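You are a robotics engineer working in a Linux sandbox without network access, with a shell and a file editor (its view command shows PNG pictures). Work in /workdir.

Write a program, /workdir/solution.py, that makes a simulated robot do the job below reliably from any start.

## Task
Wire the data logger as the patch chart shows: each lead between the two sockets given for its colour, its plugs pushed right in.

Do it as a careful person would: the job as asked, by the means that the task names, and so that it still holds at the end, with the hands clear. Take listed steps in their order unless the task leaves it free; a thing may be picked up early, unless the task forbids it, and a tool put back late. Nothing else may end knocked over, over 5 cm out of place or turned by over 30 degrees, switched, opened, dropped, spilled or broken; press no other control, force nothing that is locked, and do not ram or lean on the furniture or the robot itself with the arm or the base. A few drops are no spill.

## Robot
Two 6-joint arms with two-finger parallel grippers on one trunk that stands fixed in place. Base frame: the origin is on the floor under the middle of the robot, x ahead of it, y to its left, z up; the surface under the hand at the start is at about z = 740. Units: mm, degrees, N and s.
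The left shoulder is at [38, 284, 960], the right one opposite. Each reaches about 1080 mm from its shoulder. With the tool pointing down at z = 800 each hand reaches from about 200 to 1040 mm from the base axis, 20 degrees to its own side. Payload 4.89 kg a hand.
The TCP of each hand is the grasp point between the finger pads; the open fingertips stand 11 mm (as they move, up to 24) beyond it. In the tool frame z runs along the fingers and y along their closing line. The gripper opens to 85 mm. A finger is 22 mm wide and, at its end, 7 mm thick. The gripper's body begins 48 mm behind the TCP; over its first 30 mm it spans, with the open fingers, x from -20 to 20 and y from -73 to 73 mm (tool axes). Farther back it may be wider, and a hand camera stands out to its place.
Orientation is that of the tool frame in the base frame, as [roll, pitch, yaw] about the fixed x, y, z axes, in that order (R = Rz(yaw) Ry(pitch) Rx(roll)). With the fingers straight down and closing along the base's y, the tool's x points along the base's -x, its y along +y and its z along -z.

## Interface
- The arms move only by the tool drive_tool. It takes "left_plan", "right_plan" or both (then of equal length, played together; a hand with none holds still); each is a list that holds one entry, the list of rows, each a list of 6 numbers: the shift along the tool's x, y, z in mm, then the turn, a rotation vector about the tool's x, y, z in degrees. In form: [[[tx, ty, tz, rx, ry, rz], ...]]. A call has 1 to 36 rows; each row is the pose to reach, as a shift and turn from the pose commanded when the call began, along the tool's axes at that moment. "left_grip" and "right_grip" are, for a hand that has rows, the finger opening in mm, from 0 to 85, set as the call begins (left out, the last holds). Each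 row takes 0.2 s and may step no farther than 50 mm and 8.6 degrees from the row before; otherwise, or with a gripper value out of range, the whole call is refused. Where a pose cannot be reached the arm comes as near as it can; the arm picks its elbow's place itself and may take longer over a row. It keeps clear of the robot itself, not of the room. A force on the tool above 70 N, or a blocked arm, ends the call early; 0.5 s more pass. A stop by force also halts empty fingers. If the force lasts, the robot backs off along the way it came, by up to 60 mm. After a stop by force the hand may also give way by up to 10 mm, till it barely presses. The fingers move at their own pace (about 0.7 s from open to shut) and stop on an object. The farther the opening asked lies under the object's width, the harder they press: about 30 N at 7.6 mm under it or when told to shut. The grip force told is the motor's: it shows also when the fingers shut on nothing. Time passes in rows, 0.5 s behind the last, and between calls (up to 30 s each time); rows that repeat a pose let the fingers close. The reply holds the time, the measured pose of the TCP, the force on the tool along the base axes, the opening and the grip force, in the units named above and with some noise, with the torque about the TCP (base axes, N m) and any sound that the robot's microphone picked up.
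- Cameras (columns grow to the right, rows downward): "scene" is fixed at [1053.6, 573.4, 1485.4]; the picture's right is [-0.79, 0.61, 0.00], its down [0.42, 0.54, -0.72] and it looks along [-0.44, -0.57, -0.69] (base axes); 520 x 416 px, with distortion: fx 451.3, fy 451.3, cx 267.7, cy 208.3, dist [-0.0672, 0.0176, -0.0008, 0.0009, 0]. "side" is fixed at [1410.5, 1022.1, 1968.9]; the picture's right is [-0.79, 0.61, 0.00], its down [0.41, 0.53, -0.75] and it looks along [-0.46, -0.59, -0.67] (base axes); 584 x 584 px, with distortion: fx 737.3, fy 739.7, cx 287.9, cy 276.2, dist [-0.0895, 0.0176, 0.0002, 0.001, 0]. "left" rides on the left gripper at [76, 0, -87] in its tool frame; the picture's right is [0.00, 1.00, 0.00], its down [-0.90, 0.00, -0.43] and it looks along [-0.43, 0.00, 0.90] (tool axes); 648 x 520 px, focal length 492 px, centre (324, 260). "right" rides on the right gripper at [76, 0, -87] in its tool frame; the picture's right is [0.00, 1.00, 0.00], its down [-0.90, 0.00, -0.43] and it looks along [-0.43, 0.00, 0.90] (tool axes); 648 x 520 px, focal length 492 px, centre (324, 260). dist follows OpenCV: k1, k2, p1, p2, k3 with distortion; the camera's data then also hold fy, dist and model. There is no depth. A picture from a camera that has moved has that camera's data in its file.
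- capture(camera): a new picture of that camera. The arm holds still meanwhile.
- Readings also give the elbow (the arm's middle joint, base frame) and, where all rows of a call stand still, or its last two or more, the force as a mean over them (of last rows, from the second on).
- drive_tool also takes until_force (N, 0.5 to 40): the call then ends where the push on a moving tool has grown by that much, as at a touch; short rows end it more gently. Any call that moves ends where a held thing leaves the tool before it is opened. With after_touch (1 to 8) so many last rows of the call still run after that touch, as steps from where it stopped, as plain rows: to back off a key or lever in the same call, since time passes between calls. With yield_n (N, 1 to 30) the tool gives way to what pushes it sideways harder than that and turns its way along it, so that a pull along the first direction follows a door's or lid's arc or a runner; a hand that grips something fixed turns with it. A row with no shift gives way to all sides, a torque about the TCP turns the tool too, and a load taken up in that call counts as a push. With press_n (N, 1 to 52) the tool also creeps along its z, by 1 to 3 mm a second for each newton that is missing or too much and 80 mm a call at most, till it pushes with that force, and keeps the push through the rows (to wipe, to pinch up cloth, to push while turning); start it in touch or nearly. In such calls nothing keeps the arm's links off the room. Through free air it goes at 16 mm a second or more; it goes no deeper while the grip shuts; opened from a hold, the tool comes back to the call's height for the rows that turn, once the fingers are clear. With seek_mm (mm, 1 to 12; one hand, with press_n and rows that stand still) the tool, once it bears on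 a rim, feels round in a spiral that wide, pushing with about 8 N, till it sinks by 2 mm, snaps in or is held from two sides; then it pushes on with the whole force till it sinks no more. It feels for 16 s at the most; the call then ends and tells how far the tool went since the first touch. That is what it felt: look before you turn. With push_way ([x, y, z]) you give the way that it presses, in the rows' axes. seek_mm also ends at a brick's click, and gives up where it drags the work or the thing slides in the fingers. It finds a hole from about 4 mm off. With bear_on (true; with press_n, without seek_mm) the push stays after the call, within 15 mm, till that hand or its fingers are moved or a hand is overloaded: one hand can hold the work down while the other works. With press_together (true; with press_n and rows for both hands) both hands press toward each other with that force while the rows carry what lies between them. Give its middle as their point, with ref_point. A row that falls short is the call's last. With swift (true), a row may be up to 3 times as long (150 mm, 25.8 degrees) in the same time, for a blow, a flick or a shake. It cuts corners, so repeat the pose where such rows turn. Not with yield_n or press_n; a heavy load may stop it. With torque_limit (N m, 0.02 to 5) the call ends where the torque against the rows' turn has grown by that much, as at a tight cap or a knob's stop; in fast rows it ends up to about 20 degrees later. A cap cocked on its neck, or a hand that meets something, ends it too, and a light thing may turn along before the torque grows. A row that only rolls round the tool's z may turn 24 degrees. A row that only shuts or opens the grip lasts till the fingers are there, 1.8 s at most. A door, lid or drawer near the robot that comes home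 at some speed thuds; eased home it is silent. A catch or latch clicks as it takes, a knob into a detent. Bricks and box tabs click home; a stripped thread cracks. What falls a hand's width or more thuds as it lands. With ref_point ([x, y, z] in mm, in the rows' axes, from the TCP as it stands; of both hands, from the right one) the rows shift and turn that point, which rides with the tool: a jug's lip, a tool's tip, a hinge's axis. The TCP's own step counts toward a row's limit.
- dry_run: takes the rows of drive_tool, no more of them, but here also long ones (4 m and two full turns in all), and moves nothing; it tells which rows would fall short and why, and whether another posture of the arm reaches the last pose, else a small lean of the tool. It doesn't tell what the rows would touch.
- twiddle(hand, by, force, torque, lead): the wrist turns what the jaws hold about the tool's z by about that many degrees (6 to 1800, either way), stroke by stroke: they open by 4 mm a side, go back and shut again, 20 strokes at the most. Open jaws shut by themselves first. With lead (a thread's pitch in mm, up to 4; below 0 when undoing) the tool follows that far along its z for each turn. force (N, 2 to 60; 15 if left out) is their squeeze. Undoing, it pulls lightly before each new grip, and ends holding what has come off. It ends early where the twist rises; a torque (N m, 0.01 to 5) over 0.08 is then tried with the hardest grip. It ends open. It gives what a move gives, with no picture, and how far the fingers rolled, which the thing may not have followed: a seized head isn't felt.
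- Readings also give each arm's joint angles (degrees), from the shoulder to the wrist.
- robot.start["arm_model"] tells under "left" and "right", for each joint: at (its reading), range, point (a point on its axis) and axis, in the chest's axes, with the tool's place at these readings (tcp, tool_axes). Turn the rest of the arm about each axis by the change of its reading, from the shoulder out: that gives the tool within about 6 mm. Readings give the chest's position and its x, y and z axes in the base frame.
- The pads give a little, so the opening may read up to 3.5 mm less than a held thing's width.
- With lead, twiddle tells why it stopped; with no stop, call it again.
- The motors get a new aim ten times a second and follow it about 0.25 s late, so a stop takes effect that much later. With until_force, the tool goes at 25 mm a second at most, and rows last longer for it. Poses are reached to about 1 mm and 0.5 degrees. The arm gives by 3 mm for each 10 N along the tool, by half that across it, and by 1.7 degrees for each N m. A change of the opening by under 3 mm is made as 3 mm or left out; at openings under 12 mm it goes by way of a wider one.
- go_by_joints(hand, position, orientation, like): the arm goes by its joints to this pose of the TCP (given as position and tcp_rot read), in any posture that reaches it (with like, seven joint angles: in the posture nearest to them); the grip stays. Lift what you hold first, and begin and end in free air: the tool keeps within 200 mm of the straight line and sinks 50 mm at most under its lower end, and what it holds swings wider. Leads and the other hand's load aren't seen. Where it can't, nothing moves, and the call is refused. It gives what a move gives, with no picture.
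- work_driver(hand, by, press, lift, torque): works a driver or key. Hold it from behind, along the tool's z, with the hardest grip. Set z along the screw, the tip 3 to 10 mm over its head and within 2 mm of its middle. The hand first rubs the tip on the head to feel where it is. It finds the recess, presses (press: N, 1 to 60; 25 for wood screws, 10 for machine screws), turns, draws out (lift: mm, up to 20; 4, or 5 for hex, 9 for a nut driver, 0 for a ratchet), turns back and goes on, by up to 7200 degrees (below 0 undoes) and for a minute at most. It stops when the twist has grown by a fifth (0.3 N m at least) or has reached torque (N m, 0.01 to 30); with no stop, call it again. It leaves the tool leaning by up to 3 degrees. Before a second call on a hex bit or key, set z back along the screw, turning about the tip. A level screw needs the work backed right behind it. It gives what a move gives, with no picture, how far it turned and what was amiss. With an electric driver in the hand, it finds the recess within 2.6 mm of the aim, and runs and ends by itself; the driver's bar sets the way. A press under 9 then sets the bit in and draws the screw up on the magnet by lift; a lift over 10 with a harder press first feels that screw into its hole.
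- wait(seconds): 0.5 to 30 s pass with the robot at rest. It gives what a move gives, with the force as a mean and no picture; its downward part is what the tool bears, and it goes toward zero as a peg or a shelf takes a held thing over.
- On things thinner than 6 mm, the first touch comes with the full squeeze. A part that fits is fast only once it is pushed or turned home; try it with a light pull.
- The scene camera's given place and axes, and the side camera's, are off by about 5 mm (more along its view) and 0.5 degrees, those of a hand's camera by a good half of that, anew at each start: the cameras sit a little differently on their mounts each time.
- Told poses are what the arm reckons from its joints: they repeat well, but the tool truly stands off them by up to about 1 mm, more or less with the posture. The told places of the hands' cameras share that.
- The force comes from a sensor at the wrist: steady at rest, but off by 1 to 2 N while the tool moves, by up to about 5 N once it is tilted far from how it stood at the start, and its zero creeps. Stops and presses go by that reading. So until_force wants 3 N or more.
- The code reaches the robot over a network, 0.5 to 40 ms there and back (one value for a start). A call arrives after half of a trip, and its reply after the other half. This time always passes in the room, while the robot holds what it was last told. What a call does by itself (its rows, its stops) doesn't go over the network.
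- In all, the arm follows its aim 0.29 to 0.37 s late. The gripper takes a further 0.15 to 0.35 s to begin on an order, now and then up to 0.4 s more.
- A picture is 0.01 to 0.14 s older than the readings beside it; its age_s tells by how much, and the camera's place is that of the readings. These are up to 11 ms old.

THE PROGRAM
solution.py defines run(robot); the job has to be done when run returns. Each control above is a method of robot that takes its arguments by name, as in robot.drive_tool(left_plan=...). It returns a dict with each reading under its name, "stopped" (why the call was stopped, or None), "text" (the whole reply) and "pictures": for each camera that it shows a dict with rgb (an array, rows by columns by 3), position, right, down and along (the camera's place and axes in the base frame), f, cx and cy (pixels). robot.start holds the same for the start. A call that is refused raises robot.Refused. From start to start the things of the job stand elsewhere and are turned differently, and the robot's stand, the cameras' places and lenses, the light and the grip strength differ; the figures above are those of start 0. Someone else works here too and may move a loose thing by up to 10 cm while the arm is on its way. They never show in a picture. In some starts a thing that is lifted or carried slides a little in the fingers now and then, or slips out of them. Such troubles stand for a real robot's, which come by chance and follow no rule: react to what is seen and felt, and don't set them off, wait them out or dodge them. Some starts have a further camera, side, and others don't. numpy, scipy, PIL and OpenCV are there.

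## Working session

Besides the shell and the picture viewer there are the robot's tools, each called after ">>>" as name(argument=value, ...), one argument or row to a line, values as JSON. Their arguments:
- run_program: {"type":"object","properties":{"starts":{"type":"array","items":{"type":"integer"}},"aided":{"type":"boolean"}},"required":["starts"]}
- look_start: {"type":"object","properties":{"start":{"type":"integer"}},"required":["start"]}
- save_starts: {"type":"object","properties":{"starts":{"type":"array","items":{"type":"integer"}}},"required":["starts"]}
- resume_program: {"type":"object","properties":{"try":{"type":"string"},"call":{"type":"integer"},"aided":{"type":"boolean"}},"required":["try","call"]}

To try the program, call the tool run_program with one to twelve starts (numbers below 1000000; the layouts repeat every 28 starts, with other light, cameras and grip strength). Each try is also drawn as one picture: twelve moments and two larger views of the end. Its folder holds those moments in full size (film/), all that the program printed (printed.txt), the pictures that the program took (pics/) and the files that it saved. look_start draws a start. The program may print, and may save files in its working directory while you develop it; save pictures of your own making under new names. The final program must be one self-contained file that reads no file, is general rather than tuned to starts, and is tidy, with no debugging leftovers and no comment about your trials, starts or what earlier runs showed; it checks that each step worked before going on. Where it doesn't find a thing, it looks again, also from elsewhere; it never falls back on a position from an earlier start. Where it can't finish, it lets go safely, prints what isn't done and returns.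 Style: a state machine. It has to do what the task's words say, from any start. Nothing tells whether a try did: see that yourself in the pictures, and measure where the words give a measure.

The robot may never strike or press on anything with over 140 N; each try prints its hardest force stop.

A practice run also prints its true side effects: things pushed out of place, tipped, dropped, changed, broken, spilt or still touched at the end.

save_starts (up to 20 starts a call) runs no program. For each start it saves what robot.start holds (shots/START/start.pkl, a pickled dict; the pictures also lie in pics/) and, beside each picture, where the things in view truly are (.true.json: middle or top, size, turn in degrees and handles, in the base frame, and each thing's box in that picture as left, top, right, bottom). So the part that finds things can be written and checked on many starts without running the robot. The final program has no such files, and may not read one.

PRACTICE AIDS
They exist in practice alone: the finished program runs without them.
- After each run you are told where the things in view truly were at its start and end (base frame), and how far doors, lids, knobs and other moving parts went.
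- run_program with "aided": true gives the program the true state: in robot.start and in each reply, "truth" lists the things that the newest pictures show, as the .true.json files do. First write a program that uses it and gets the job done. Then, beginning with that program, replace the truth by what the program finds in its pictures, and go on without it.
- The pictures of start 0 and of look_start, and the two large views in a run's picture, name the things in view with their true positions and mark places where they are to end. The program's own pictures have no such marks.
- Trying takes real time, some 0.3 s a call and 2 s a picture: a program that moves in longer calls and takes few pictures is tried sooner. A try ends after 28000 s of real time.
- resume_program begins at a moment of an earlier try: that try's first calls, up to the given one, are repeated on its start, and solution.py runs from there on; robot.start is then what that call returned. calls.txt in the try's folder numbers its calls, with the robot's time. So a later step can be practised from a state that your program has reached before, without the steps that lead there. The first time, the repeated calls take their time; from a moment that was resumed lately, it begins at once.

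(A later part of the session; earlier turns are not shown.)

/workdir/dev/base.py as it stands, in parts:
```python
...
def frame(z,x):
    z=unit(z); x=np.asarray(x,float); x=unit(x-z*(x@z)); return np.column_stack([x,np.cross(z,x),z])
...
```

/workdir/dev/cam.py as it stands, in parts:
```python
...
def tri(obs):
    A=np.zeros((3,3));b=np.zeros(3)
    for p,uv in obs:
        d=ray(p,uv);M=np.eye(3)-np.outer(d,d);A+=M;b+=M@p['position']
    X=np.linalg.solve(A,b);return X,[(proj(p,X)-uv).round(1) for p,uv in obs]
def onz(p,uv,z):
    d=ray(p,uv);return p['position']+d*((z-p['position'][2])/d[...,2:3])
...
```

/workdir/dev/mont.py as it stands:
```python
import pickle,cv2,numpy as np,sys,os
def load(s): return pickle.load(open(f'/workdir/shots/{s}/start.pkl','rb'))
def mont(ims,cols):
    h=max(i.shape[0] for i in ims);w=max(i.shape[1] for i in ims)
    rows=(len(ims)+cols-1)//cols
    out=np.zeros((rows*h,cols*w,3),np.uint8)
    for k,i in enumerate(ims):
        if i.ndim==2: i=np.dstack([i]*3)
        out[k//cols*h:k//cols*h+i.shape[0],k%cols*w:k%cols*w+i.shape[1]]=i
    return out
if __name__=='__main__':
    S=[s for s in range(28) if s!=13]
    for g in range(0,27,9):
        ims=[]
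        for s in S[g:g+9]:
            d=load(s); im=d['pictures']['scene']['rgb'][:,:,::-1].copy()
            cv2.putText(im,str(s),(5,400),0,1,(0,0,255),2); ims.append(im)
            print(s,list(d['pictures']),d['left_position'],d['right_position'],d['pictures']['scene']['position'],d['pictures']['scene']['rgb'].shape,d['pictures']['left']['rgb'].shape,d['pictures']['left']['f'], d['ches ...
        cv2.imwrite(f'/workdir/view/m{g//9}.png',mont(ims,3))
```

>>> run_program(
  starts=[4,7,20,13,26,8,1,17,22],
  aided=true,
)

```text
start 4: the program ran to its end; ended at 19 s after 16 calls; force stops 0; side effects: none; picture: runs/006_start4/film.png
truly, at the start (base frame, mm): green lead middle [1011.0, 26.0, 743.0]; green plug middle [1023.0, -94.0, 747.0], turned 173.0 degrees; green plug middle [971.0, -88.0, 747.0], turned 173.0 degrees; yellow lead middle [906.0, -2.0, 743.0]; yellow plug middle [926.0, -121.0, 747.0], turned 177.0 degrees; yellow plug middle [874.0, -119.0, 747.0], turned 177.0 degrees; blue lead middle [720.0, -3.0, 746.0]; blue plug middle [813.0, -55.0, 747.0], turned -145.0 degrees; blue plug middle [773.0, -130.0, 747.0], turned -155.0 degrees; red lead middle [711.0, -16.0, 744.0]; red plug middle [717.0, -144.0, 747.0], turned 178.0 degrees; red plug middle [671.0, -122.0, 747.0], turned 175.0 degrees; purple lead middle [592.0, 46.0, 743.0]; purple plug middle [630.0, -69.0, 747.0], turned -174.0 degrees; purple plug middle [578.0, -74.0, 747.0], turned -174.0 degrees; orange lead middle [518.0, 1.0, 743.0]
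truly, at the end (base frame, mm): green lead middle [1011.0, 26.0, 743.0]; green plug middle [1023.0, -94.0, 747.0], turned 173.0 degrees; green plug middle [971.0, -88.0, 747.0], turned 173.0 degrees; yellow lead middle [906.0, -2.0, 743.0]; yellow plug middle [926.0, -121.0, 747.0], turned 177.0 degrees; yellow plug middle [874.0, -119.0, 747.0], turned 177.0 degrees; blue lead middle [720.0, -3.0, 746.0]; blue plug middle [813.0, -55.0, 747.0], turned -145.0 degrees; blue plug middle [773.0, -130.0, 747.0], turned -155.0 degrees; red lead middle [711.0, -16.0, 744.0]; red plug middle [717.0, -144.0, 747.0], turned 178.0 degrees; red plug middle [671.0, -122.0, 747.0], turned 175.0 degrees; purple lead middle [592.0, 46.0, 743.0]; purple plug middle [630.0, -69.0, 747.0], turned -174.0 degrees; purple plug middle [578.0, -74.0, 747.0], turned -174.0 degrees; orange lead middle [518.0, 1.0, 743.0]
left t 4.1 cmd [ 680.  380. 1060.] at [ 680.7  380.1 1059.9] err 0.7 rot 0.3 f [-0.5 -0.8  0.7] w 85.2 0.0 None []
left t 6.6 cmd [ 700.    93.5 1020. ] at [ 699.8   93.4 1020.1] err 0.2 rot 0.2 f [-0.8 -0.6  0.7] w 85.2 0.1 None []
left t 8.8 cmd [850.   23.5 920. ] at [850.1  23.  920. ] err 0.5 rot 0.2 f [ 0.1 -0.2  0.2] w 85.2 0.0 None []
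left t 10.7 cmd [680.   23.5 920. ] at [679.8  23.5 919.8] err 0.3 rot 0.1 f [ 0.6 -0.2  0.4] w 85.2 0.1 None []
left t 12.8 cmd [480.   23.5 920. ] at [480.4  23.9 919.7] err 0.6 rot 0.1 f [ 0.7 -0.3  0.7] w 85.2 0.0 None []
left t 14.5 cmd [430.    3.5 940. ] at [430.2   3.5 940.3] err 0.4 rot 0.1 f [ 1.1 -0.1 -0.2] w 85.2 0.1 None []
left t 16.6 cmd [650.    3.5 940. ] at [649.9   3.2 939.7] err 0.4 rot 0.2 f [ 0.2 -0.1 -0.2] w 85.2 0.0 None []
left t 18.7 cmd [850.    3.5 940. ] at [850.1   3.6 939.7] err 0.3 rot 0.1 f [ 0.2  0.1 -0.1] w 85.2 0.0 None []

start 7: the program ran to its end; ended at 18 s after 16 calls; force stops 0; side effects: none; picture: runs/006_start7/film.png
truly, at the start (base frame, mm): green lead middle [976.0, 18.0, 743.0]; green plug middle [1025.0, -92.0, 747.0], turned -166.0 degrees; green plug middle [974.0, -104.0, 747.0], turned -167.0 degrees; yellow lead middle [921.0, 18.0, 745.0]; yellow plug middle [924.0, -105.0, 747.0], turned 171.0 degrees; yellow plug middle [876.0, -92.0, 747.0], turned 171.0 degrees; blue lead middle [862.0, 44.0, 744.0]; blue plug middle [810.0, -65.0, 747.0], turned 141.0 degrees; blue plug middle [768.0, -33.0, 747.0], turned 141.0 degrees; red lead middle [701.0, -15.0, 743.0]; red plug middle [739.0, -130.0, 747.0], turned -174.0 degrees; red plug middle [687.0, -135.0, 747.0], turned -174.0 degrees; purple lead middle [565.0, -3.0, 743.0]; purple plug middle [607.0, -116.0, 747.0], turned -172.0 degrees; purple plug middle [556.0, -123.0, 747.0], turned -172.0 degrees; orange lead middle [482.0, -9.0, 743.0]
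truly, at the end (base frame, mm): green lead middle [976.0, 18.0, 743.0]; green plug middle [1025.0, -92.0, 747.0], turned -166.0 degrees; green plug middle [974.0, -104.0, 747.0], turned -167.0 degrees; yellow lead middle [921.0, 18.0, 745.0]; yellow plug middle [924.0, -105.0, 747.0], turned 171.0 degrees; yellow plug middle [876.0, -92.0, 747.0], turned 171.0 degrees; blue lead middle [862.0, 44.0, 744.0]; blue plug middle [810.0, -65.0, 747.0], turned 141.0 degrees; blue plug middle [768.0, -33.0, 747.0], turned 141.0 degrees; red lead middle [701.0, -15.0, 743.0]; red plug middle [739.0, -130.0, 747.0], turned -174.0 degrees; red plug middle [687.0, -135.0, 747.0], turned -174.0 degrees; purple lead middle [565.0, -3.0, 743.0]; purple plug middle [607.0, -116.0, 747.0], turned -172.0 degrees; purple plug middle [556.0, -123.0, 747.0], turned -172.0 degrees; orange lead middle [482.0, -9.0, 743.0]
left t 4.1 cmd [ 680.  380. 1060.] at [ 680.4  379.7 1060.2] err 0.5 rot 0.2 f [5.5 1.8 4.2] w 85.1 0.0 None []
left t 6.5 cmd [ 700.    95.5 1020. ] at [ 699.8   95.2 1019.8] err 0.4 rot 0.2 f [6.  2.3 5. ] w 85.1 0.0 None []
left t 8.7 cmd [850.   25.5 920. ] at [849.5  25.  919.4] err 0.9 rot 0.1 f [3.4 1.7 2.8] w 85.1 0.0 None []
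left t 10.6 cmd [680.   25.5 920. ] at [679.6  25.1 919.6] err 0.7 rot 0.1 f [3.9 1.3 2.9] w 85.1 0.0 None []
left t 12.7 cmd [480.   25.5 920. ] at [480.2  25.2 920.3] err 0.5 rot 0.1 f [4.  1.9 3.1] w 85.1 0.1 None []
left t 14.3 cmd [430.    5.5 940. ] at [429.7   5.3 940.1] err 0.4 rot 0.2 f [2.1 1.1 1.6] w 85.1 0.0 None []
left t 16.4 cmd [650.    5.5 940. ] at [649.    5.3 939.7] err 1.1 rot 0.2 f [1.8 1.  1.3] w 85.1 0.0 None []
left t 18.4 cmd [850.    5.5 940. ] at [849.6   5.1 939.3] err 0.9 rot 0.2 f [1.8 0.9 1.3] w 85.1 0.1 None []

start 20: the program ran to its end; ended at 19 s after 16 calls; force stops 0; side effects: none; picture: runs/006_start20/film.png
truly, at the start (base frame, mm): green lead middle [935.0, 105.0, 741.0]; green plug middle [966.0, -12.0, 747.0], turned -178.0 degrees; green plug middle [914.0, -14.0, 747.0], turned -177.0 degrees; yellow lead middle [927.0, -14.0, 743.0]; yellow plug middle [952.0, -132.0, 747.0], turned 180.0 degrees; yellow plug middle [900.0, -132.0, 747.0], turned 180.0 degrees; blue lead middle [779.0, 40.0, 743.0]; blue plug middle [819.0, -72.0, 747.0], turned -170.0 degrees; blue plug middle [768.0, -82.0, 747.0], turned -175.0 degrees; red lead middle [702.0, -2.0, 743.0]; red plug middle [731.0, -120.0, 747.0], turned -172.0 degrees; red plug middle [678.0, -122.0, 747.0], turned 179.0 degrees; purple lead middle [598.0, 24.0, 743.0]; purple plug middle [619.0, -95.0, 747.0], turned 178.0 degrees; purple plug middle [567.0, -93.0, 747.0], turned 178.0 degrees; orange lead middle [462.0, -6.0, 743.0]
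truly, at the end (base frame, mm): green lead middle [935.0, 105.0, 741.0]; green plug middle [966.0, -12.0, 747.0], turned -178.0 degrees; green plug middle [914.0, -14.0, 747.0], turned -177.0 degrees; yellow lead middle [927.0, -14.0, 743.0]; yellow plug middle [952.0, -132.0, 747.0], turned 180.0 degrees; yellow plug middle [900.0, -132.0, 747.0], turned 180.0 degrees; blue lead middle [779.0, 40.0, 743.0]; blue plug middle [819.0, -72.0, 747.0], turned -170.0 degrees; blue plug middle [768.0, -82.0, 747.0], turned -175.0 degrees; red lead middle [702.0, -2.0, 743.0]; red plug middle [731.0, -120.0, 747.0], turned -172.0 degrees; red plug middle [678.0, -122.0, 747.0], turned 179.0 degrees; purple lead middle [598.0, 24.0, 743.0]; purple plug middle [619.0, -95.0, 747.0], turned 178.0 degrees; purple plug middle [567.0, -93.0, 747.0], turned 178.0 degrees; orange lead middle [462.0, -6.0, 743.0]
left t 4.1 cmd [ 680.  380. 1060.] at [ 680.5  380.4 1059.8] err 0.7 rot 0.2 f [1.6 0.4 0.2] w 85.2 0.2 None []
left t 6.6 cmd [ 700.  106. 1020.] at [ 699.4  106.2 1020.1] err 0.6 rot 0.2 f [1.6 0.8 0.9] w 85.2 0.2 None []
left t 8.9 cmd [850.  36. 920.] at [849.5  35.8 919.7] err 0.6 rot 0.2 f [0.  0.3 0.3] w 85.2 0.0 None []
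left t 10.8 cmd [680.  36. 920.] at [679.7  36.2 919.6] err 0.5 rot 0.2 f [ 1.2  0.2 -0.3] w 85.2 0.0 None []
left t 12.9 cmd [480.  36. 920.] at [479.9  36.5 919.5] err 0.7 rot 0.2 f [1.1 0.1 0.1] w 85.2 0.0 None []
left t 14.6 cmd [430.  16. 940.] at [429.9  16.3 939.7] err 0.4 rot 0.3 f [ 0.4 -0.4 -0.3] w 85.2 0.0 None []
left t 16.8 cmd [650.  16. 940.] at [650.2  15.9 939.8] err 0.3 rot 0.1 f [-0.2 -0.1  0. ] w 85.2 0.0 None []
left t 18.9 cmd [850.  16. 940.] at [850.2  15.8 939.9] err 0.3 rot 0.1 f [ 0.  -0.5 -0.1] w 85.2 0.0 None []

start 13: the simulator could not run this start; take another

start 26: the program ran to its end; ended at 18 s after 16 calls; force stops 0; side effects: none; picture: runs/006_start26/film.png
truly, at the start (base frame, mm): green lead middle [1004.0, 139.0, 743.0]; green plug middle [1022.0, 19.0, 747.0], turned 176.0 degrees; green plug middle [970.0, 23.0, 747.0], turned 176.0 degrees; yellow lead middle [862.0, 241.0, 742.0]; yellow plug middle [910.0, 128.0, 747.0], turned -167.0 degrees; yellow plug middle [861.0, 123.0, 747.0], turned -168.0 degrees; blue lead middle [853.0, 139.0, 743.0]; blue plug middle [856.0, 18.0, 747.0], turned 169.0 degrees; blue plug middle [805.0, 28.0, 747.0], turned 169.0 degrees; red lead middle [737.0, 134.0, 743.0]; red plug middle [759.0, 15.0, 747.0], turned 178.0 degrees; red plug middle [707.0, 17.0, 747.0], turned 178.0 degrees; purple lead middle [575.0, 196.0, 743.0]; purple plug middle [631.0, 89.0, 747.0], turned -165.0 degrees; purple plug middle [581.0, 75.0, 747.0], turned -165.0 degrees; orange lead middle [423.0, 208.0, 743.0]
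truly, at the end (base frame, mm): green lead middle [1004.0, 139.0, 743.0]; green plug middle [1022.0, 19.0, 747.0], turned 176.0 degrees; green plug middle [970.0, 23.0, 747.0], turned 176.0 degrees; yellow lead middle [862.0, 241.0, 742.0]; yellow plug middle [910.0, 128.0, 747.0], turned -167.0 degrees; yellow plug middle [861.0, 123.0, 747.0], turned -168.0 degrees; blue lead middle [853.0, 139.0, 743.0]; blue plug middle [856.0, 18.0, 747.0], turned 169.0 degrees; blue plug middle [805.0, 28.0, 747.0], turned 169.0 degrees; red lead middle [737.0, 134.0, 743.0]; red plug middle [759.0, 15.0, 747.0], turned 178.0 degrees; red plug middle [707.0, 17.0, 747.0], turned 178.0 degrees; purple lead middle [575.0, 196.0, 743.0]; purple plug middle [631.0, 89.0, 747.0], turned -165.0 degrees; purple plug middle [581.0, 75.0, 747.0], turned -165.0 degrees; orange lead middle [423.0, 208.0, 743.0]
left t 4.1 cmd [ 680.  380. 1060.] at [ 680.9  380.4 1060.1] err 1.0 rot 0.3 f [-0.7  0.  -1.9] w 85.2 0.1 None []
left t 5.9 cmd [ 700.   225.5 1020. ] at [ 699.7  225.2 1019.7] err 0.5 rot 0.1 f [-0.9 -0.3 -2.2] w 85.2 0.2 None []
left t 7.9 cmd [850.  155.5 920. ] at [850.1 155.3 919.5] err 0.5 rot 0.2 f [-0.6  0.  -1.1] w 85.2 0.1 None []
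left t 9.8 cmd [680.  155.5 920. ] at [680.  155.6 920.2] err 0.2 rot 0.2 f [-0.4 -0.6 -1.1] w 85.2 0.0 None []
left t 11.8 cmd [480.  155.5 920. ] at [479.7 155.5 919.7] err 0.4 rot 0.2 f [-0.6 -0.4 -1.3] w 85.2 0.1 None []
left t 13.4 cmd [430.  135.5 940. ] at [430.  136.  940.5] err 0.7 rot 0.1 f [-0.2  0.2 -1.1] w 85.2 0.1 None []
left t 15.5 cmd [650.  135.5 940. ] at [650.2 135.6 939.5] err 0.5 rot 0.2 f [-1.   0.2 -0.7] w 85.2 0.0 None []
left t 17.5 cmd [850.  135.5 940. ] at [850.  135.6 940.2] err 0.2 rot 0.1 f [-0.3 -0.1 -1.1] w 85.2 0.1 None []

start 8: the program ran to its end; ended at 18 s after 16 calls; force stops 0; side effects: none; picture: runs/006_start8/film.png
truly, at the start (base frame, mm): green lead middle [968.0, 252.0, 743.0]; green plug middle [1016.0, 141.0, 747.0], turned -169.0 degrees; green plug middle [965.0, 131.0, 747.0], turned -169.0 degrees; yellow lead middle [876.0, 217.0, 743.0]; yellow plug middle [903.0, 99.0, 747.0], turned -180.0 degrees; yellow plug middle [851.0, 99.0, 747.0], turned -180.0 degrees; blue lead middle [761.0, 211.0, 743.0]; blue plug middle [768.0, 90.0, 747.0], turned 170.0 degrees; blue plug middle [716.0, 99.0, 747.0], turned 170.0 degrees; red lead middle [669.0, 211.0, 743.0]; red plug middle [674.0, 90.0, 747.0], turned 170.0 degrees; red plug middle [623.0, 99.0, 747.0], turned 170.0 degrees; purple lead middle [533.0, 230.0, 743.0]; purple plug middle [576.0, 117.0, 747.0], turned -172.0 degrees; purple plug middle [524.0, 110.0, 747.0], turned -172.0 degrees; orange lead middle [464.0, 279.0, 743.0]
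truly, at the end (base frame, mm): green lead middle [968.0, 252.0, 743.0]; green plug middle [1016.0, 141.0, 747.0], turned -169.0 degrees; green plug middle [965.0, 131.0, 747.0], turned -169.0 degrees; yellow lead middle [876.0, 217.0, 743.0]; yellow plug middle [903.0, 99.0, 747.0], turned -180.0 degrees; yellow plug middle [851.0, 99.0, 747.0], turned -180.0 degrees; blue lead middle [761.0, 211.0, 743.0]; blue plug middle [768.0, 90.0, 747.0], turned 170.0 degrees; blue plug middle [716.0, 99.0, 747.0], turned 170.0 degrees; red lead middle [669.0, 211.0, 743.0]; red plug middle [674.0, 90.0, 747.0], turned 170.0 degrees; red plug middle [623.0, 99.0, 747.0], turned 170.0 degrees; purple lead middle [533.0, 230.0, 743.0]; purple plug middle [576.0, 117.0, 747.0], turned -172.0 degrees; purple plug middle [524.0, 110.0, 747.0], turned -172.0 degrees; orange lead middle [464.0, 279.0, 743.0]
left t 4.1 cmd [ 680.  380. 1060.] at [ 680.8  380.2 1059.8] err 0.8 rot 0.2 f [-0.6 -1.  -0.6] w 85.2 0.0 None []
left t 5.7 cmd [ 700.  299. 1020.] at [ 700.2  299.4 1020.4] err 0.6 rot 0.3 f [-0.3 -0.9 -0.4] w 85.2 0.1 None []
left t 8.0 cmd [850. 229. 920.] at [850.  228.8 920.5] err 0.5 rot 0.2 f [-0.7  0.2 -0.1] w 85.2 0.0 None []
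left t 9.8 cmd [680. 229. 920.] at [680.3 229.2 920.3] err 0.5 rot 0.2 f [-0.7  0.  -0.1] w 85.2 0.0 None []
left t 11.9 cmd [480. 229. 920.] at [480.2 228.7 919.8] err 0.4 rot 0.1 f [-0.7 -0.1  0. ] w 85.2 0.0 None []
left t 13.5 cmd [430. 209. 940.] at [430.3 209.2 940.3] err 0.5 rot 0.3 f [-0.6  0.1  0.2] w 85.2 0.0 None []
left t 15.6 cmd [650. 209. 940.] at [650.2 209.3 940.2] err 0.4 rot 0.3 f [-1.1 -0.1 -0.1] w 85.2 0.0 None []
left t 17.6 cmd [850. 209. 940.] at [850.  209.3 940.2] err 0.4 rot 0.3 f [-1.   0.1  0.2] w 85.2 0.1 None []

start 1: the program ran to its end; ended at 18 s after 16 calls; force stops 0; side effects: none; picture: runs/006_start1/film.png
truly, at the start (base frame, mm): green lead middle [900.0, 208.0, 741.0]; green plug middle [966.0, 106.0, 747.0], turned -160.0 degrees; green plug middle [917.0, 88.0, 747.0], turned -160.0 degrees; yellow lead middle [869.0, 118.0, 743.0]; yellow plug middle [912.0, 2.0, 747.0], turned 178.0 degrees; yellow plug middle [860.0, 4.0, 747.0], turned 178.0 degrees; blue lead middle [696.0, 115.0, 744.0]; blue plug middle [779.0, 27.0, 747.0], turned -154.0 degrees; blue plug middle [734.0, 0.0, 747.0], turned -149.0 degrees; red lead middle [670.0, 120.0, 746.0]; red plug middle [683.0, -1.0, 747.0], turned 173.0 degrees; red plug middle [631.0, 6.0, 747.0], turned 174.0 degrees; purple lead middle [589.0, 140.0, 743.0]; purple plug middle [573.0, 20.0, 747.0], turned 160.0 degrees; purple plug middle [524.0, 38.0, 747.0], turned 160.0 degrees; orange lead middle [428.0, 159.0, 743.0]
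truly, at the end (base frame, mm): green lead middle [900.0, 208.0, 741.0]; green plug middle [966.0, 106.0, 747.0], turned -160.0 degrees; green plug middle [917.0, 88.0, 747.0], turned -160.0 degrees; yellow lead middle [869.0, 118.0, 743.0]; yellow plug middle [912.0, 2.0, 747.0], turned 178.0 degrees; yellow plug middle [860.0, 4.0, 747.0], turned 178.0 degrees; blue lead middle [696.0, 115.0, 744.0]; blue plug middle [779.0, 27.0, 747.0], turned -154.0 degrees; blue plug middle [734.0, 0.0, 747.0], turned -149.0 degrees; red lead middle [670.0, 120.0, 746.0]; red plug middle [683.0, -1.0, 747.0], turned 173.0 degrees; red plug middle [631.0, 6.0, 747.0], turned 174.0 degrees; purple lead middle [589.0, 140.0, 743.0]; purple plug middle [573.0, 20.0, 747.0], turned 160.0 degrees; purple plug middle [524.0, 38.0, 747.0], turned 160.0 degrees; orange lead middle [428.0, 159.0, 743.0]
left t 4.1 cmd [ 680.  380. 1060.] at [ 680.4  380.9 1060. ] err 1.0 rot 0.1 f [ 0.2  0.7 -1. ] w 85.3 0.0 None []
left t 6.1 cmd [ 700.  213. 1020.] at [ 699.8  213.  1019.8] err 0.3 rot 0.3 f [ 0.8  1.3 -1.4] w 85.3 0.1 None []
left t 8.2 cmd [850. 143. 920.] at [849.8 142.9 919.5] err 0.5 rot 0.3 f [ 0.2  0.1 -1.1] w 85.3 0.1 None []
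left t 10.2 cmd [680. 143. 920.] at [679.4 142.7 920.3] err 0.7 rot 0.1 f [ 0.3  0.  -1. ] w 85.3 0.1 None []
left t 12.3 cmd [480. 143. 920.] at [479.8 142.7 919.1] err 1.0 rot 0.1 f [ 0.4  0.6 -1.1] w 85.3 0.0 None []
left t 14.0 cmd [430. 123. 940.] at [429.8 123.3 939.6] err 0.5 rot 0.2 f [-0.4  0.  -1.2] w 85.3 0.0 None []
left t 16.2 cmd [650. 123. 940.] at [649.4 122.9 939.8] err 0.6 rot 0.3 f [-0.1  0.2 -1. ] w 85.3 0.0 None []
left t 18.3 cmd [850. 123. 940.] at [849.8 123.2 939.7] err 0.4 rot 0.3 f [-0.7 -0.1 -0.7] w 85.3 0.0 None []

start 17: the program ran to its end; ended at 17 s after 16 calls; force stops 0; side effects: none; picture: runs/006_start17/film.png
truly, at the start (base frame, mm): green lead middle [955.0, 166.0, 743.0]; green plug middle [972.0, 47.0, 747.0], turned 176.0 degrees; green plug middle [920.0, 50.0, 747.0], turned 176.0 degrees; yellow lead middle [838.0, 121.0, 743.0]; yellow plug middle [871.0, 4.0, 747.0], turned -176.0 degrees; yellow plug middle [820.0, 1.0, 747.0], turned -176.0 degrees; blue lead middle [749.0, 85.0, 743.0]; blue plug middle [780.0, -32.0, 747.0], turned -177.0 degrees; blue plug middle [729.0, -34.0, 747.0], turned -177.0 degrees; red lead middle [637.0, 86.0, 743.0]; red plug middle [664.0, -32.0, 747.0], turned -180.0 degrees; red plug middle [612.0, -32.0, 747.0], turned -180.0 degrees; purple lead middle [640.0, 182.0, 743.0]; purple plug middle [643.0, 59.0, 747.0], turned 169.0 degrees; purple plug middle [592.0, 72.0, 747.0], turned 175.0 degrees; orange lead middle [494.0, 126.0, 743.0]
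truly, at the end (base frame, mm): green lead middle [955.0, 166.0, 743.0]; green plug middle [972.0, 47.0, 747.0], turned 176.0 degrees; green plug middle [920.0, 50.0, 747.0], turned 176.0 degrees; yellow lead middle [838.0, 121.0, 743.0]; yellow plug middle [871.0, 4.0, 747.0], turned -176.0 degrees; yellow plug middle [820.0, 1.0, 747.0], turned -176.0 degrees; blue lead middle [749.0, 85.0, 743.0]; blue plug middle [780.0, -32.0, 747.0], turned -177.0 degrees; blue plug middle [729.0, -34.0, 747.0], turned -177.0 degrees; red lead middle [637.0, 86.0, 743.0]; red plug middle [664.0, -32.0, 747.0], turned -180.0 degrees; red plug middle [612.0, -32.0, 747.0], turned -180.0 degrees; purple lead middle [640.0, 182.0, 743.0]; purple plug middle [643.0, 59.0, 747.0], turned 169.0 degrees; purple plug middle [592.0, 72.0, 747.0], turned 175.0 degrees; orange lead middle [494.0, 126.0, 743.0]
left t 4.0 cmd [ 680.  380. 1060.] at [ 680.6  380.5 1059.9] err 0.8 rot 0.3 f [0.  0.6 2.6] w 85.3 0.0 None []
left t 6.0 cmd [ 700.   202.5 1020. ] at [ 700.2  202.1 1020.2] err 0.5 rot 0.1 f [0.  0.9 3.1] w 85.3 0.1 None []
left t 8.1 cmd [850.  132.5 920. ] at [850.2 132.9 920.1] err 0.5 rot 0.2 f [-0.3  0.5  2.5] w 85.3 0.0 None []
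left t 9.9 cmd [680.  132.5 920. ] at [680.1 132.8 919.9] err 0.3 rot 0.2 f [0.1 0.1 2.5] w 85.3 0.0 None []
left t 11.9 cmd [480.  132.5 920. ] at [480.1 132.7 920.1] err 0.2 rot 0.1 f [0.3 0.5 2.2] w 85.3 0.0 None []
left t 13.5 cmd [430.  112.5 940. ] at [429.7 113.  939.9] err 0.6 rot 0.4 f [0.2 0.4 1.3] w 85.3 0.2 None []
left t 15.5 cmd [650.  112.5 940. ] at [650.5 112.9 939.5] err 0.8 rot 0.2 f [-0.4  0.1  1.3] w 85.3 0.0 None []
left t 17.5 cmd [850.  112.5 940. ] at [850.5 112.9 940.2] err 0.7 rot 0.1 f [-0.5  0.4  0.8] w 85.3 0.1 None []

start 22: the program ran to its end; ended at 19 s after 16 calls; force stops 0; side effects: none; picture: runs/006_start22/film.png
truly, at the start (base frame, mm): green lead middle [931.0, 105.0, 743.0]; green plug middle [981.0, -6.0, 747.0], turned -168.0 degrees; green plug middle [930.0, -16.0, 747.0], turned -168.0 degrees; yellow lead middle [787.0, 187.0, 743.0]; yellow plug middle [809.0, 68.0, 747.0], turned 178.0 degrees; yellow plug middle [757.0, 70.0, 747.0], turned 178.0 degrees; blue lead middle [817.0, 83.0, 743.0]; blue plug middle [842.0, -35.0, 747.0], turned 179.0 degrees; blue plug middle [790.0, -35.0, 747.0], turned 179.0 degrees; red lead middle [647.0, 89.0, 743.0]; red plug middle [671.0, -30.0, 747.0], turned 179.0 degrees; red plug middle [619.0, -29.0, 747.0], turned 179.0 degrees; purple lead middle [542.0, 107.0, 743.0]; purple plug middle [570.0, -10.0, 747.0], turned -179.0 degrees; purple plug middle [518.0, -11.0, 747.0], turned -179.0 degrees; orange lead middle [473.0, 187.0, 742.0]
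truly, at the end (base frame, mm): green lead middle [931.0, 105.0, 743.0]; green plug middle [981.0, -6.0, 747.0], turned -168.0 degrees; green plug middle [930.0, -16.0, 747.0], turned -168.0 degrees; yellow lead middle [787.0, 187.0, 743.0]; yellow plug middle [809.0, 68.0, 747.0], turned 178.0 degrees; yellow plug middle [757.0, 70.0, 747.0], turned 178.0 degrees; blue lead middle [817.0, 83.0, 743.0]; blue plug middle [842.0, -35.0, 747.0], turned 179.0 degrees; blue plug middle [790.0, -35.0, 747.0], turned 179.0 degrees; red lead middle [647.0, 89.0, 743.0]; red plug middle [671.0, -30.0, 747.0], turned 179.0 degrees; red plug middle [619.0, -29.0, 747.0], turned 179.0 degrees; purple lead middle [542.0, 107.0, 743.0]; purple plug middle [570.0, -10.0, 747.0], turned -179.0 degrees; purple plug middle [518.0, -11.0, 747.0], turned -179.0 degrees; orange lead middle [473.0, 187.0, 742.0]
left t 4.2 cmd [ 680.  380. 1060.] at [ 679.6  380.2 1059.9] err 0.5 rot 0.2 f [ 0.3  0.  -5.1] w 85.1 0.1 None []
left t 6.3 cmd [ 700.   186.5 1020. ] at [ 699.9  186.2 1020. ] err 0.3 rot 0.3 f [ 0.   0.2 -5.1] w 85.1 0.0 None []
left t 8.5 cmd [850.  116.5 920. ] at [850.  116.3 919.7] err 0.4 rot 0.2 f [-0.1  1.1 -3.1] w 85.1 0.0 None []
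left t 10.5 cmd [680.  116.5 920. ] at [679.5 116.5 920.2] err 0.5 rot 0.2 f [ 0.4  0.8 -3. ] w 85.1 0.1 None []
left t 12.7 cmd [480.  116.5 920. ] at [480.  116.7 920.4] err 0.4 rot 0.2 f [ 0.6  0.1 -3.4] w 85.1 0.1 None []
left t 14.4 cmd [430.   96.5 940. ] at [430.2  96.7 940.2] err 0.3 rot 0.2 f [ 0.7  1.  -2.5] w 85.1 0.1 None []
left t 16.6 cmd [650.   96.5 940. ] at [650.2  97.  940.3] err 0.6 rot 0.1 f [-0.1  1.  -2.3] w 85.1 0.1 None []
left t 18.8 cmd [850.   96.5 940. ] at [850.3  96.9 940.1] err 0.5 rot 0.1 f [ 0.5  0.5 -3. ] w 85.1 0.1 None []
```

```bash
ls /workdir/runs
```

```text
003_start0
004_start0
005_start0
006_start1
006_start17
006_start20
006_start22
006_start26
006_start4
006_start7
006_start8
```

```bash
cd /workdir; python3 - <<'E'
import sys; sys.path.insert(0,'/workdir/dev')
from mont import *
P=pickle.load(open('runs/006_start20/pics.pkl','rb'))
ims=[p['rgb'][:,:,::-1] for p in P[:5]]
ims+=[pickle.load(open(f'runs/006_start{s}/pics.pkl','rb'))[1]['rgb'][:,:,::-1] for s in (4,7)]
ims+=[pickle.load(open(f'runs/006_start{s}/pics.pkl','rb'))[0]['rgb'][:,:,::-1] for s in (4,7)]
cv2.imwrite('/workdir/view/a.png',mont(ims,3))
E
```

```text
(no output)
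```

View /workdir/view/a.png

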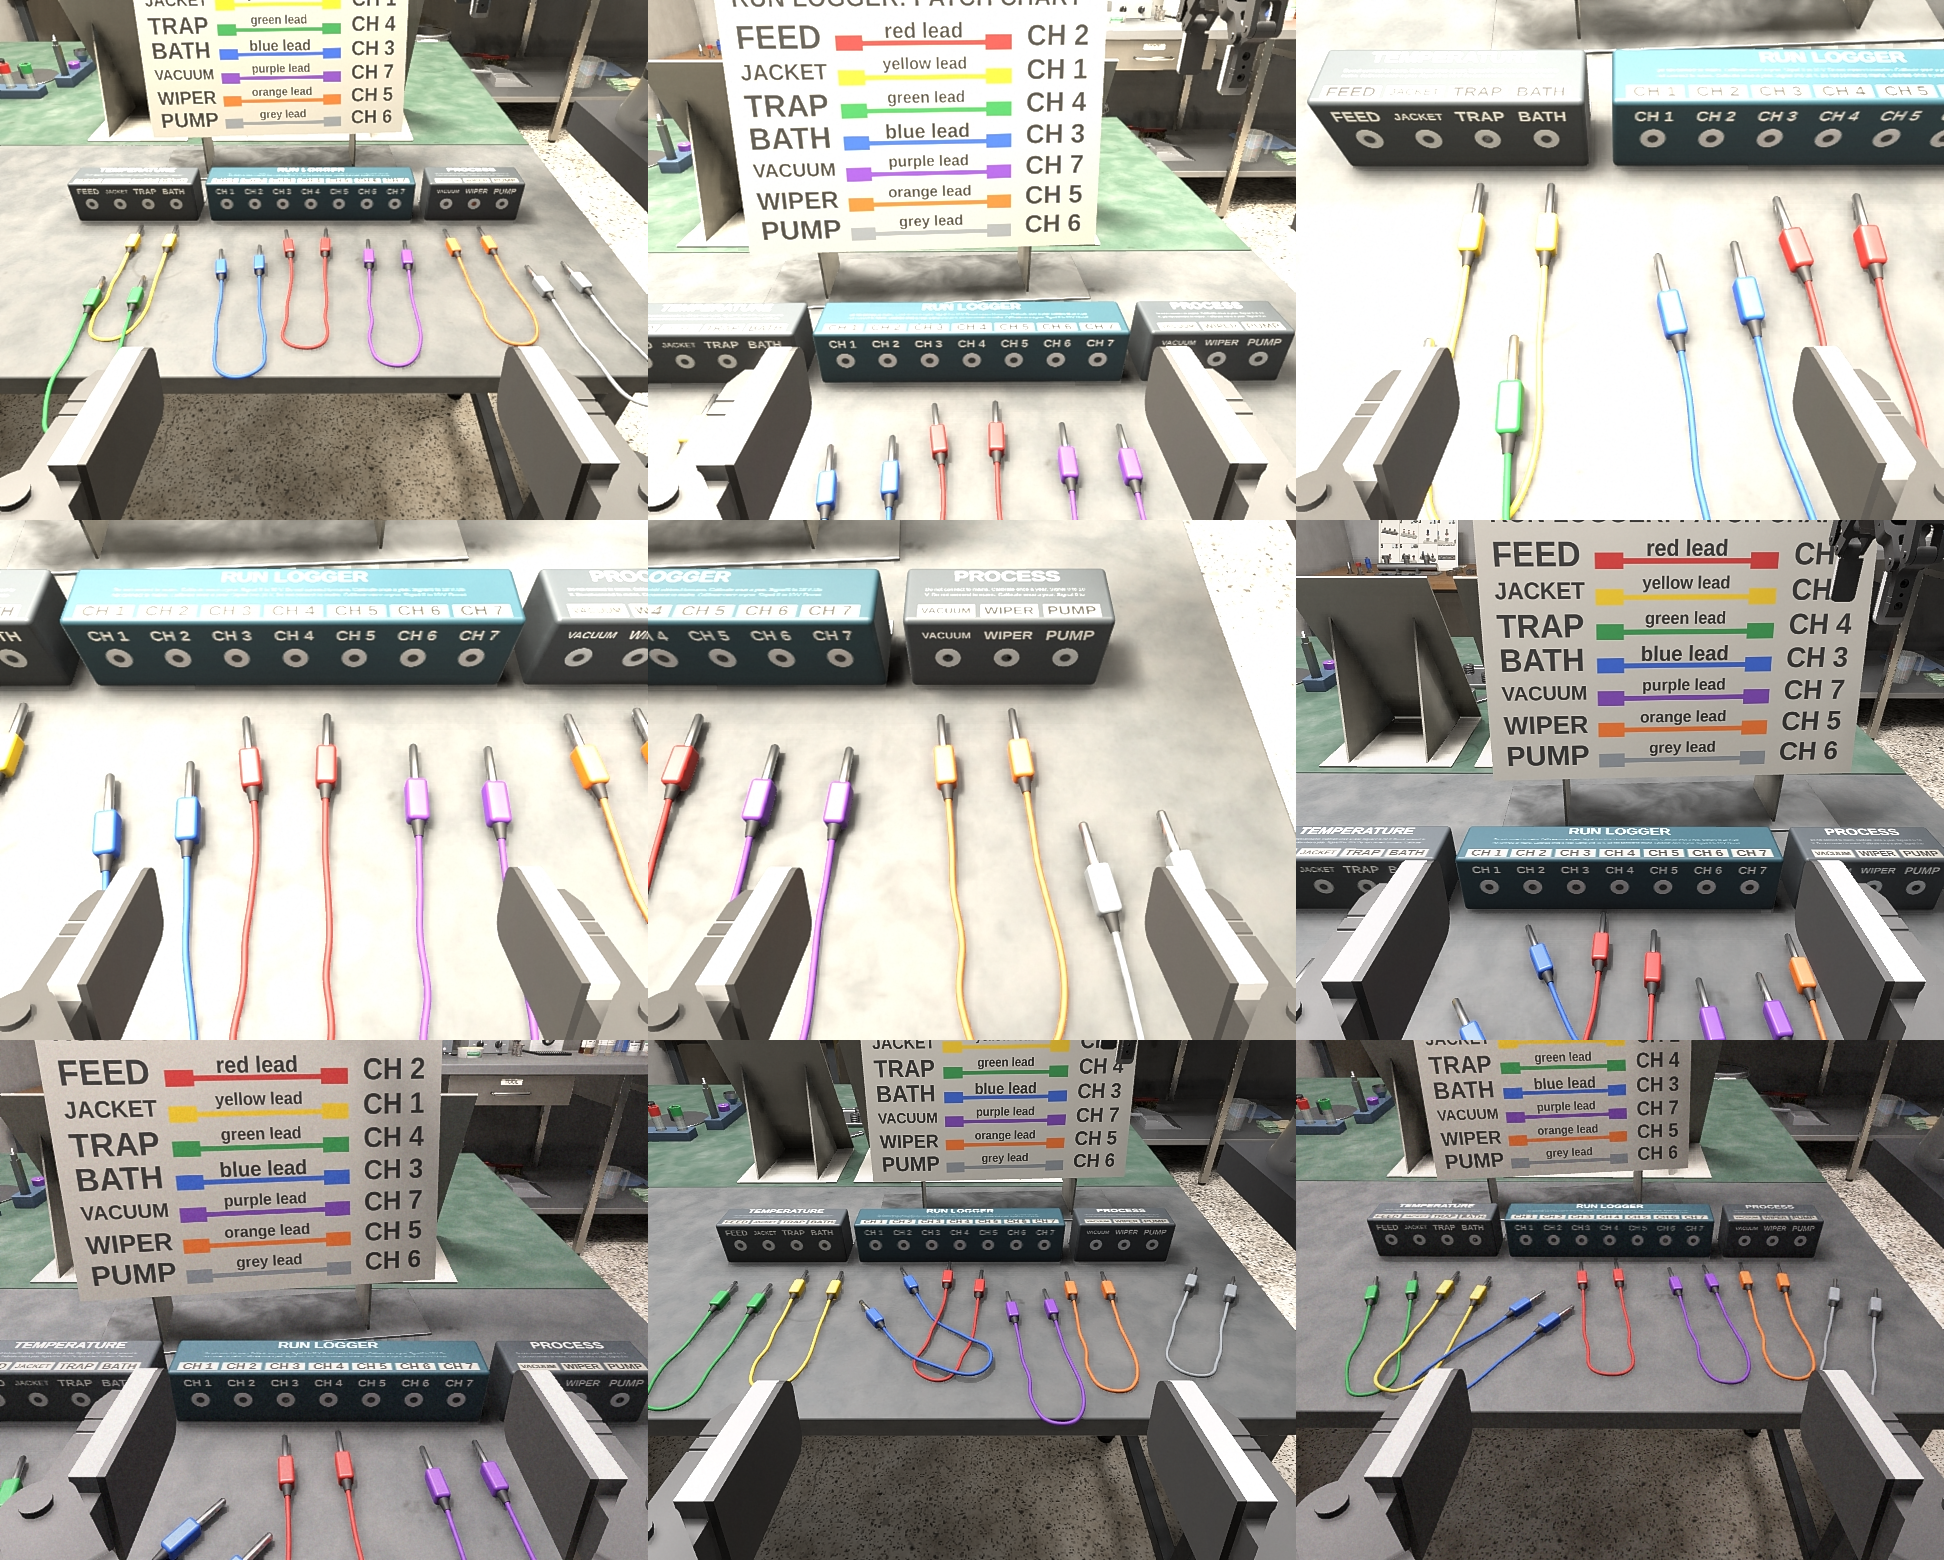

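```bash
cd /workdir; cat > dev/kin.py <<'E'
import numpy as np
from scipy.spatial.transform import Rotation as Rot
A2,A3,D4,D5,D6=425.,392.2,133.3,99.7,242.
def posture(side,p,R,flip=1):
    """side +1 left, -1 right. returns points shoulder, elbow, wrist1, wrist2, W and spare reach"""
    S=np.array([60,420.*side,960]);z=R[:,2];W=p-D6*z
    d=(W-S)[:2];r=np.hypot(*d)
    ang=np.arctan2(d[1],d[0])+side*np.arcsin(min(1,D4/r))
    e=np.array([np.cos(ang),np.sin(ang),0]);n=np.array([-e[1],e[0],0])
    u=np.cross(z,n);u=flip*u/np.linalg.norm(u)
    w2=W-D5*u;w1=w2+side*D4*n
    v=w1-S;L=np.linalg.norm(v)
    spare=A2+A3-L
    c=np.clip((A2**2+L*L-A3**2)/(2*A2*L),-1,1);el=np.arctan2(v[2],v@e)+np.arccos(c)
    E=S+A2*(np.cos(el)*e+[0,0,np.sin(el)])
    return dict(S=S,E=E,w1=w1,w2=w2,W=W,spare=spare,n=n,q1=np.degrees(ang),q6=np.degrees(np.arccos(np.clip(-side*z@n,-1,1))))
E
python3 - <<'E'
import sys; sys.path.insert(0,'/workdir/dev')
from cam import *; from mont import *; from kin import *; from base import *
L={s:pickle.load(open(f'runs/006_start{s}/pics.pkl','rb')) for s in (4,7,20)}
def o(p,x,y): return (p,np.array([x%648,y%520],float))
P=L[20]
print('20 feed',tri([o(P[0],92,204),o(P[2],1370,139)]))
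print('20 chart BL',tri([o(P[0],153,137),o(P[1],753,254)]),'BR',tri([o(P[0],401,132),o(P[1],1096,243)]))
P=L[4]
print('4 feed',onz(P[0],np.array([740-648,1245-1040.]),772))
print('4 chart BL',tri([o(P[0],872,1182),o(P[1],1494,780)]),'BR',tri([o(P[0],1125,1177),o(P[1],1852,772)]))
P=L[7]
print('7 feed',onz(P[0],np.array([1394-1296,1240-1040.]),772))
print('7 chart BL',tri([o(P[0],1436,1179),o(P[1],83,1301)]),'BR',tri([o(P[0],1688,1169),o(P[1],435,1278)]))
for s in (4,7,20):
    d=load(s); 
cv2.imwrite('view/a.png',mont([cv2.resize(load(s)['pictures'][c]['rgb'][:,:,::-1],None,fx=1.5,fy=1.5) for s in (4,20) for c in ('scene','side')],2))
print(posture(1,np.array([519.9,211.1,1068.1]),frame([0,0,-1],[-1,0,0])))
print(posture(-1,np.array([514.5,-223.2,1014.8]),frame([0,0,-1],[-1,0,0])))
E
```

```text
20 feed (array([1029.67511917, -188.28199485,  765.89099409]), [array([0.2, 0. ]), array([-0.5, -0. ])])
20 chart BL (array([ 971.46454613, -343.71381578,  803.06058887]), [array([1. , 0.8]), array([-1.3, -1.1])]) BR (array([ 550.21019993, -337.29784345,  817.7977571 ]), [array([ 0.8, -0.8]), array([-1.1,  1.1])])
4 feed [1029.00999143 -189.4654687   772.        ]
4 chart BL (array([ 846.73260919, -323.62025595,  812.58296287]), [array([0.3, 0.1]), array([-0.4, -0.2])]) BR (array([ 420.48673889, -341.28430586,  813.09349952]), [array([ 0.2, -0.3]), array([-0.3,  0.4])])
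7 feed [1017.86763524 -192.21715898  772.        ]
7 chart BL (array([ 981.77217556, -319.25053292,  811.85268991]), [array([0.8, 0.8]), array([-1.2, -1. ])]) BR (array([ 556.76808271, -384.80666821,  804.06466476]), [array([ 0.3, -0.3]), array([-0.4,  0.4])])
{'S': array([ 60., 420., 960.]), 'E': array([  62.49974808,  419.59837446, 1384.99245871]), 'w1': array([ 442.60807064,  358.52773706, 1310.1       ]), 'w2': array([ 421.46242366,  226.91561143, 1310.1       ]), 'W': array([ 519.9,  211.1, 1310.1]), 'spare': np.float64(294.9569676580313), 'n': array([0.15863201, 0.98733778, 0.        ]), 'q1': np.float64(-9.127502130269091), 'q6': np.float64(90.0)}
{'S': array([  60., -420.,  960.]), 'E': array([  66.56788292, -419.10036179, 1384.94829517]), 'w1': array([ 433.81224172, -368.79692876, 1256.8       ]), 'w2': array([ 415.72233953, -236.73010689, 1256.8       ]), 'W': array([ 514.5, -223.2, 1256.8]), 'spare': np.float64(337.15043322236266), 'n': array([-0.13570819,  0.99074885,  0.        ]), 'q1': np.float64(7.799573267446516), 'q6': np.float64(90.0)}
```

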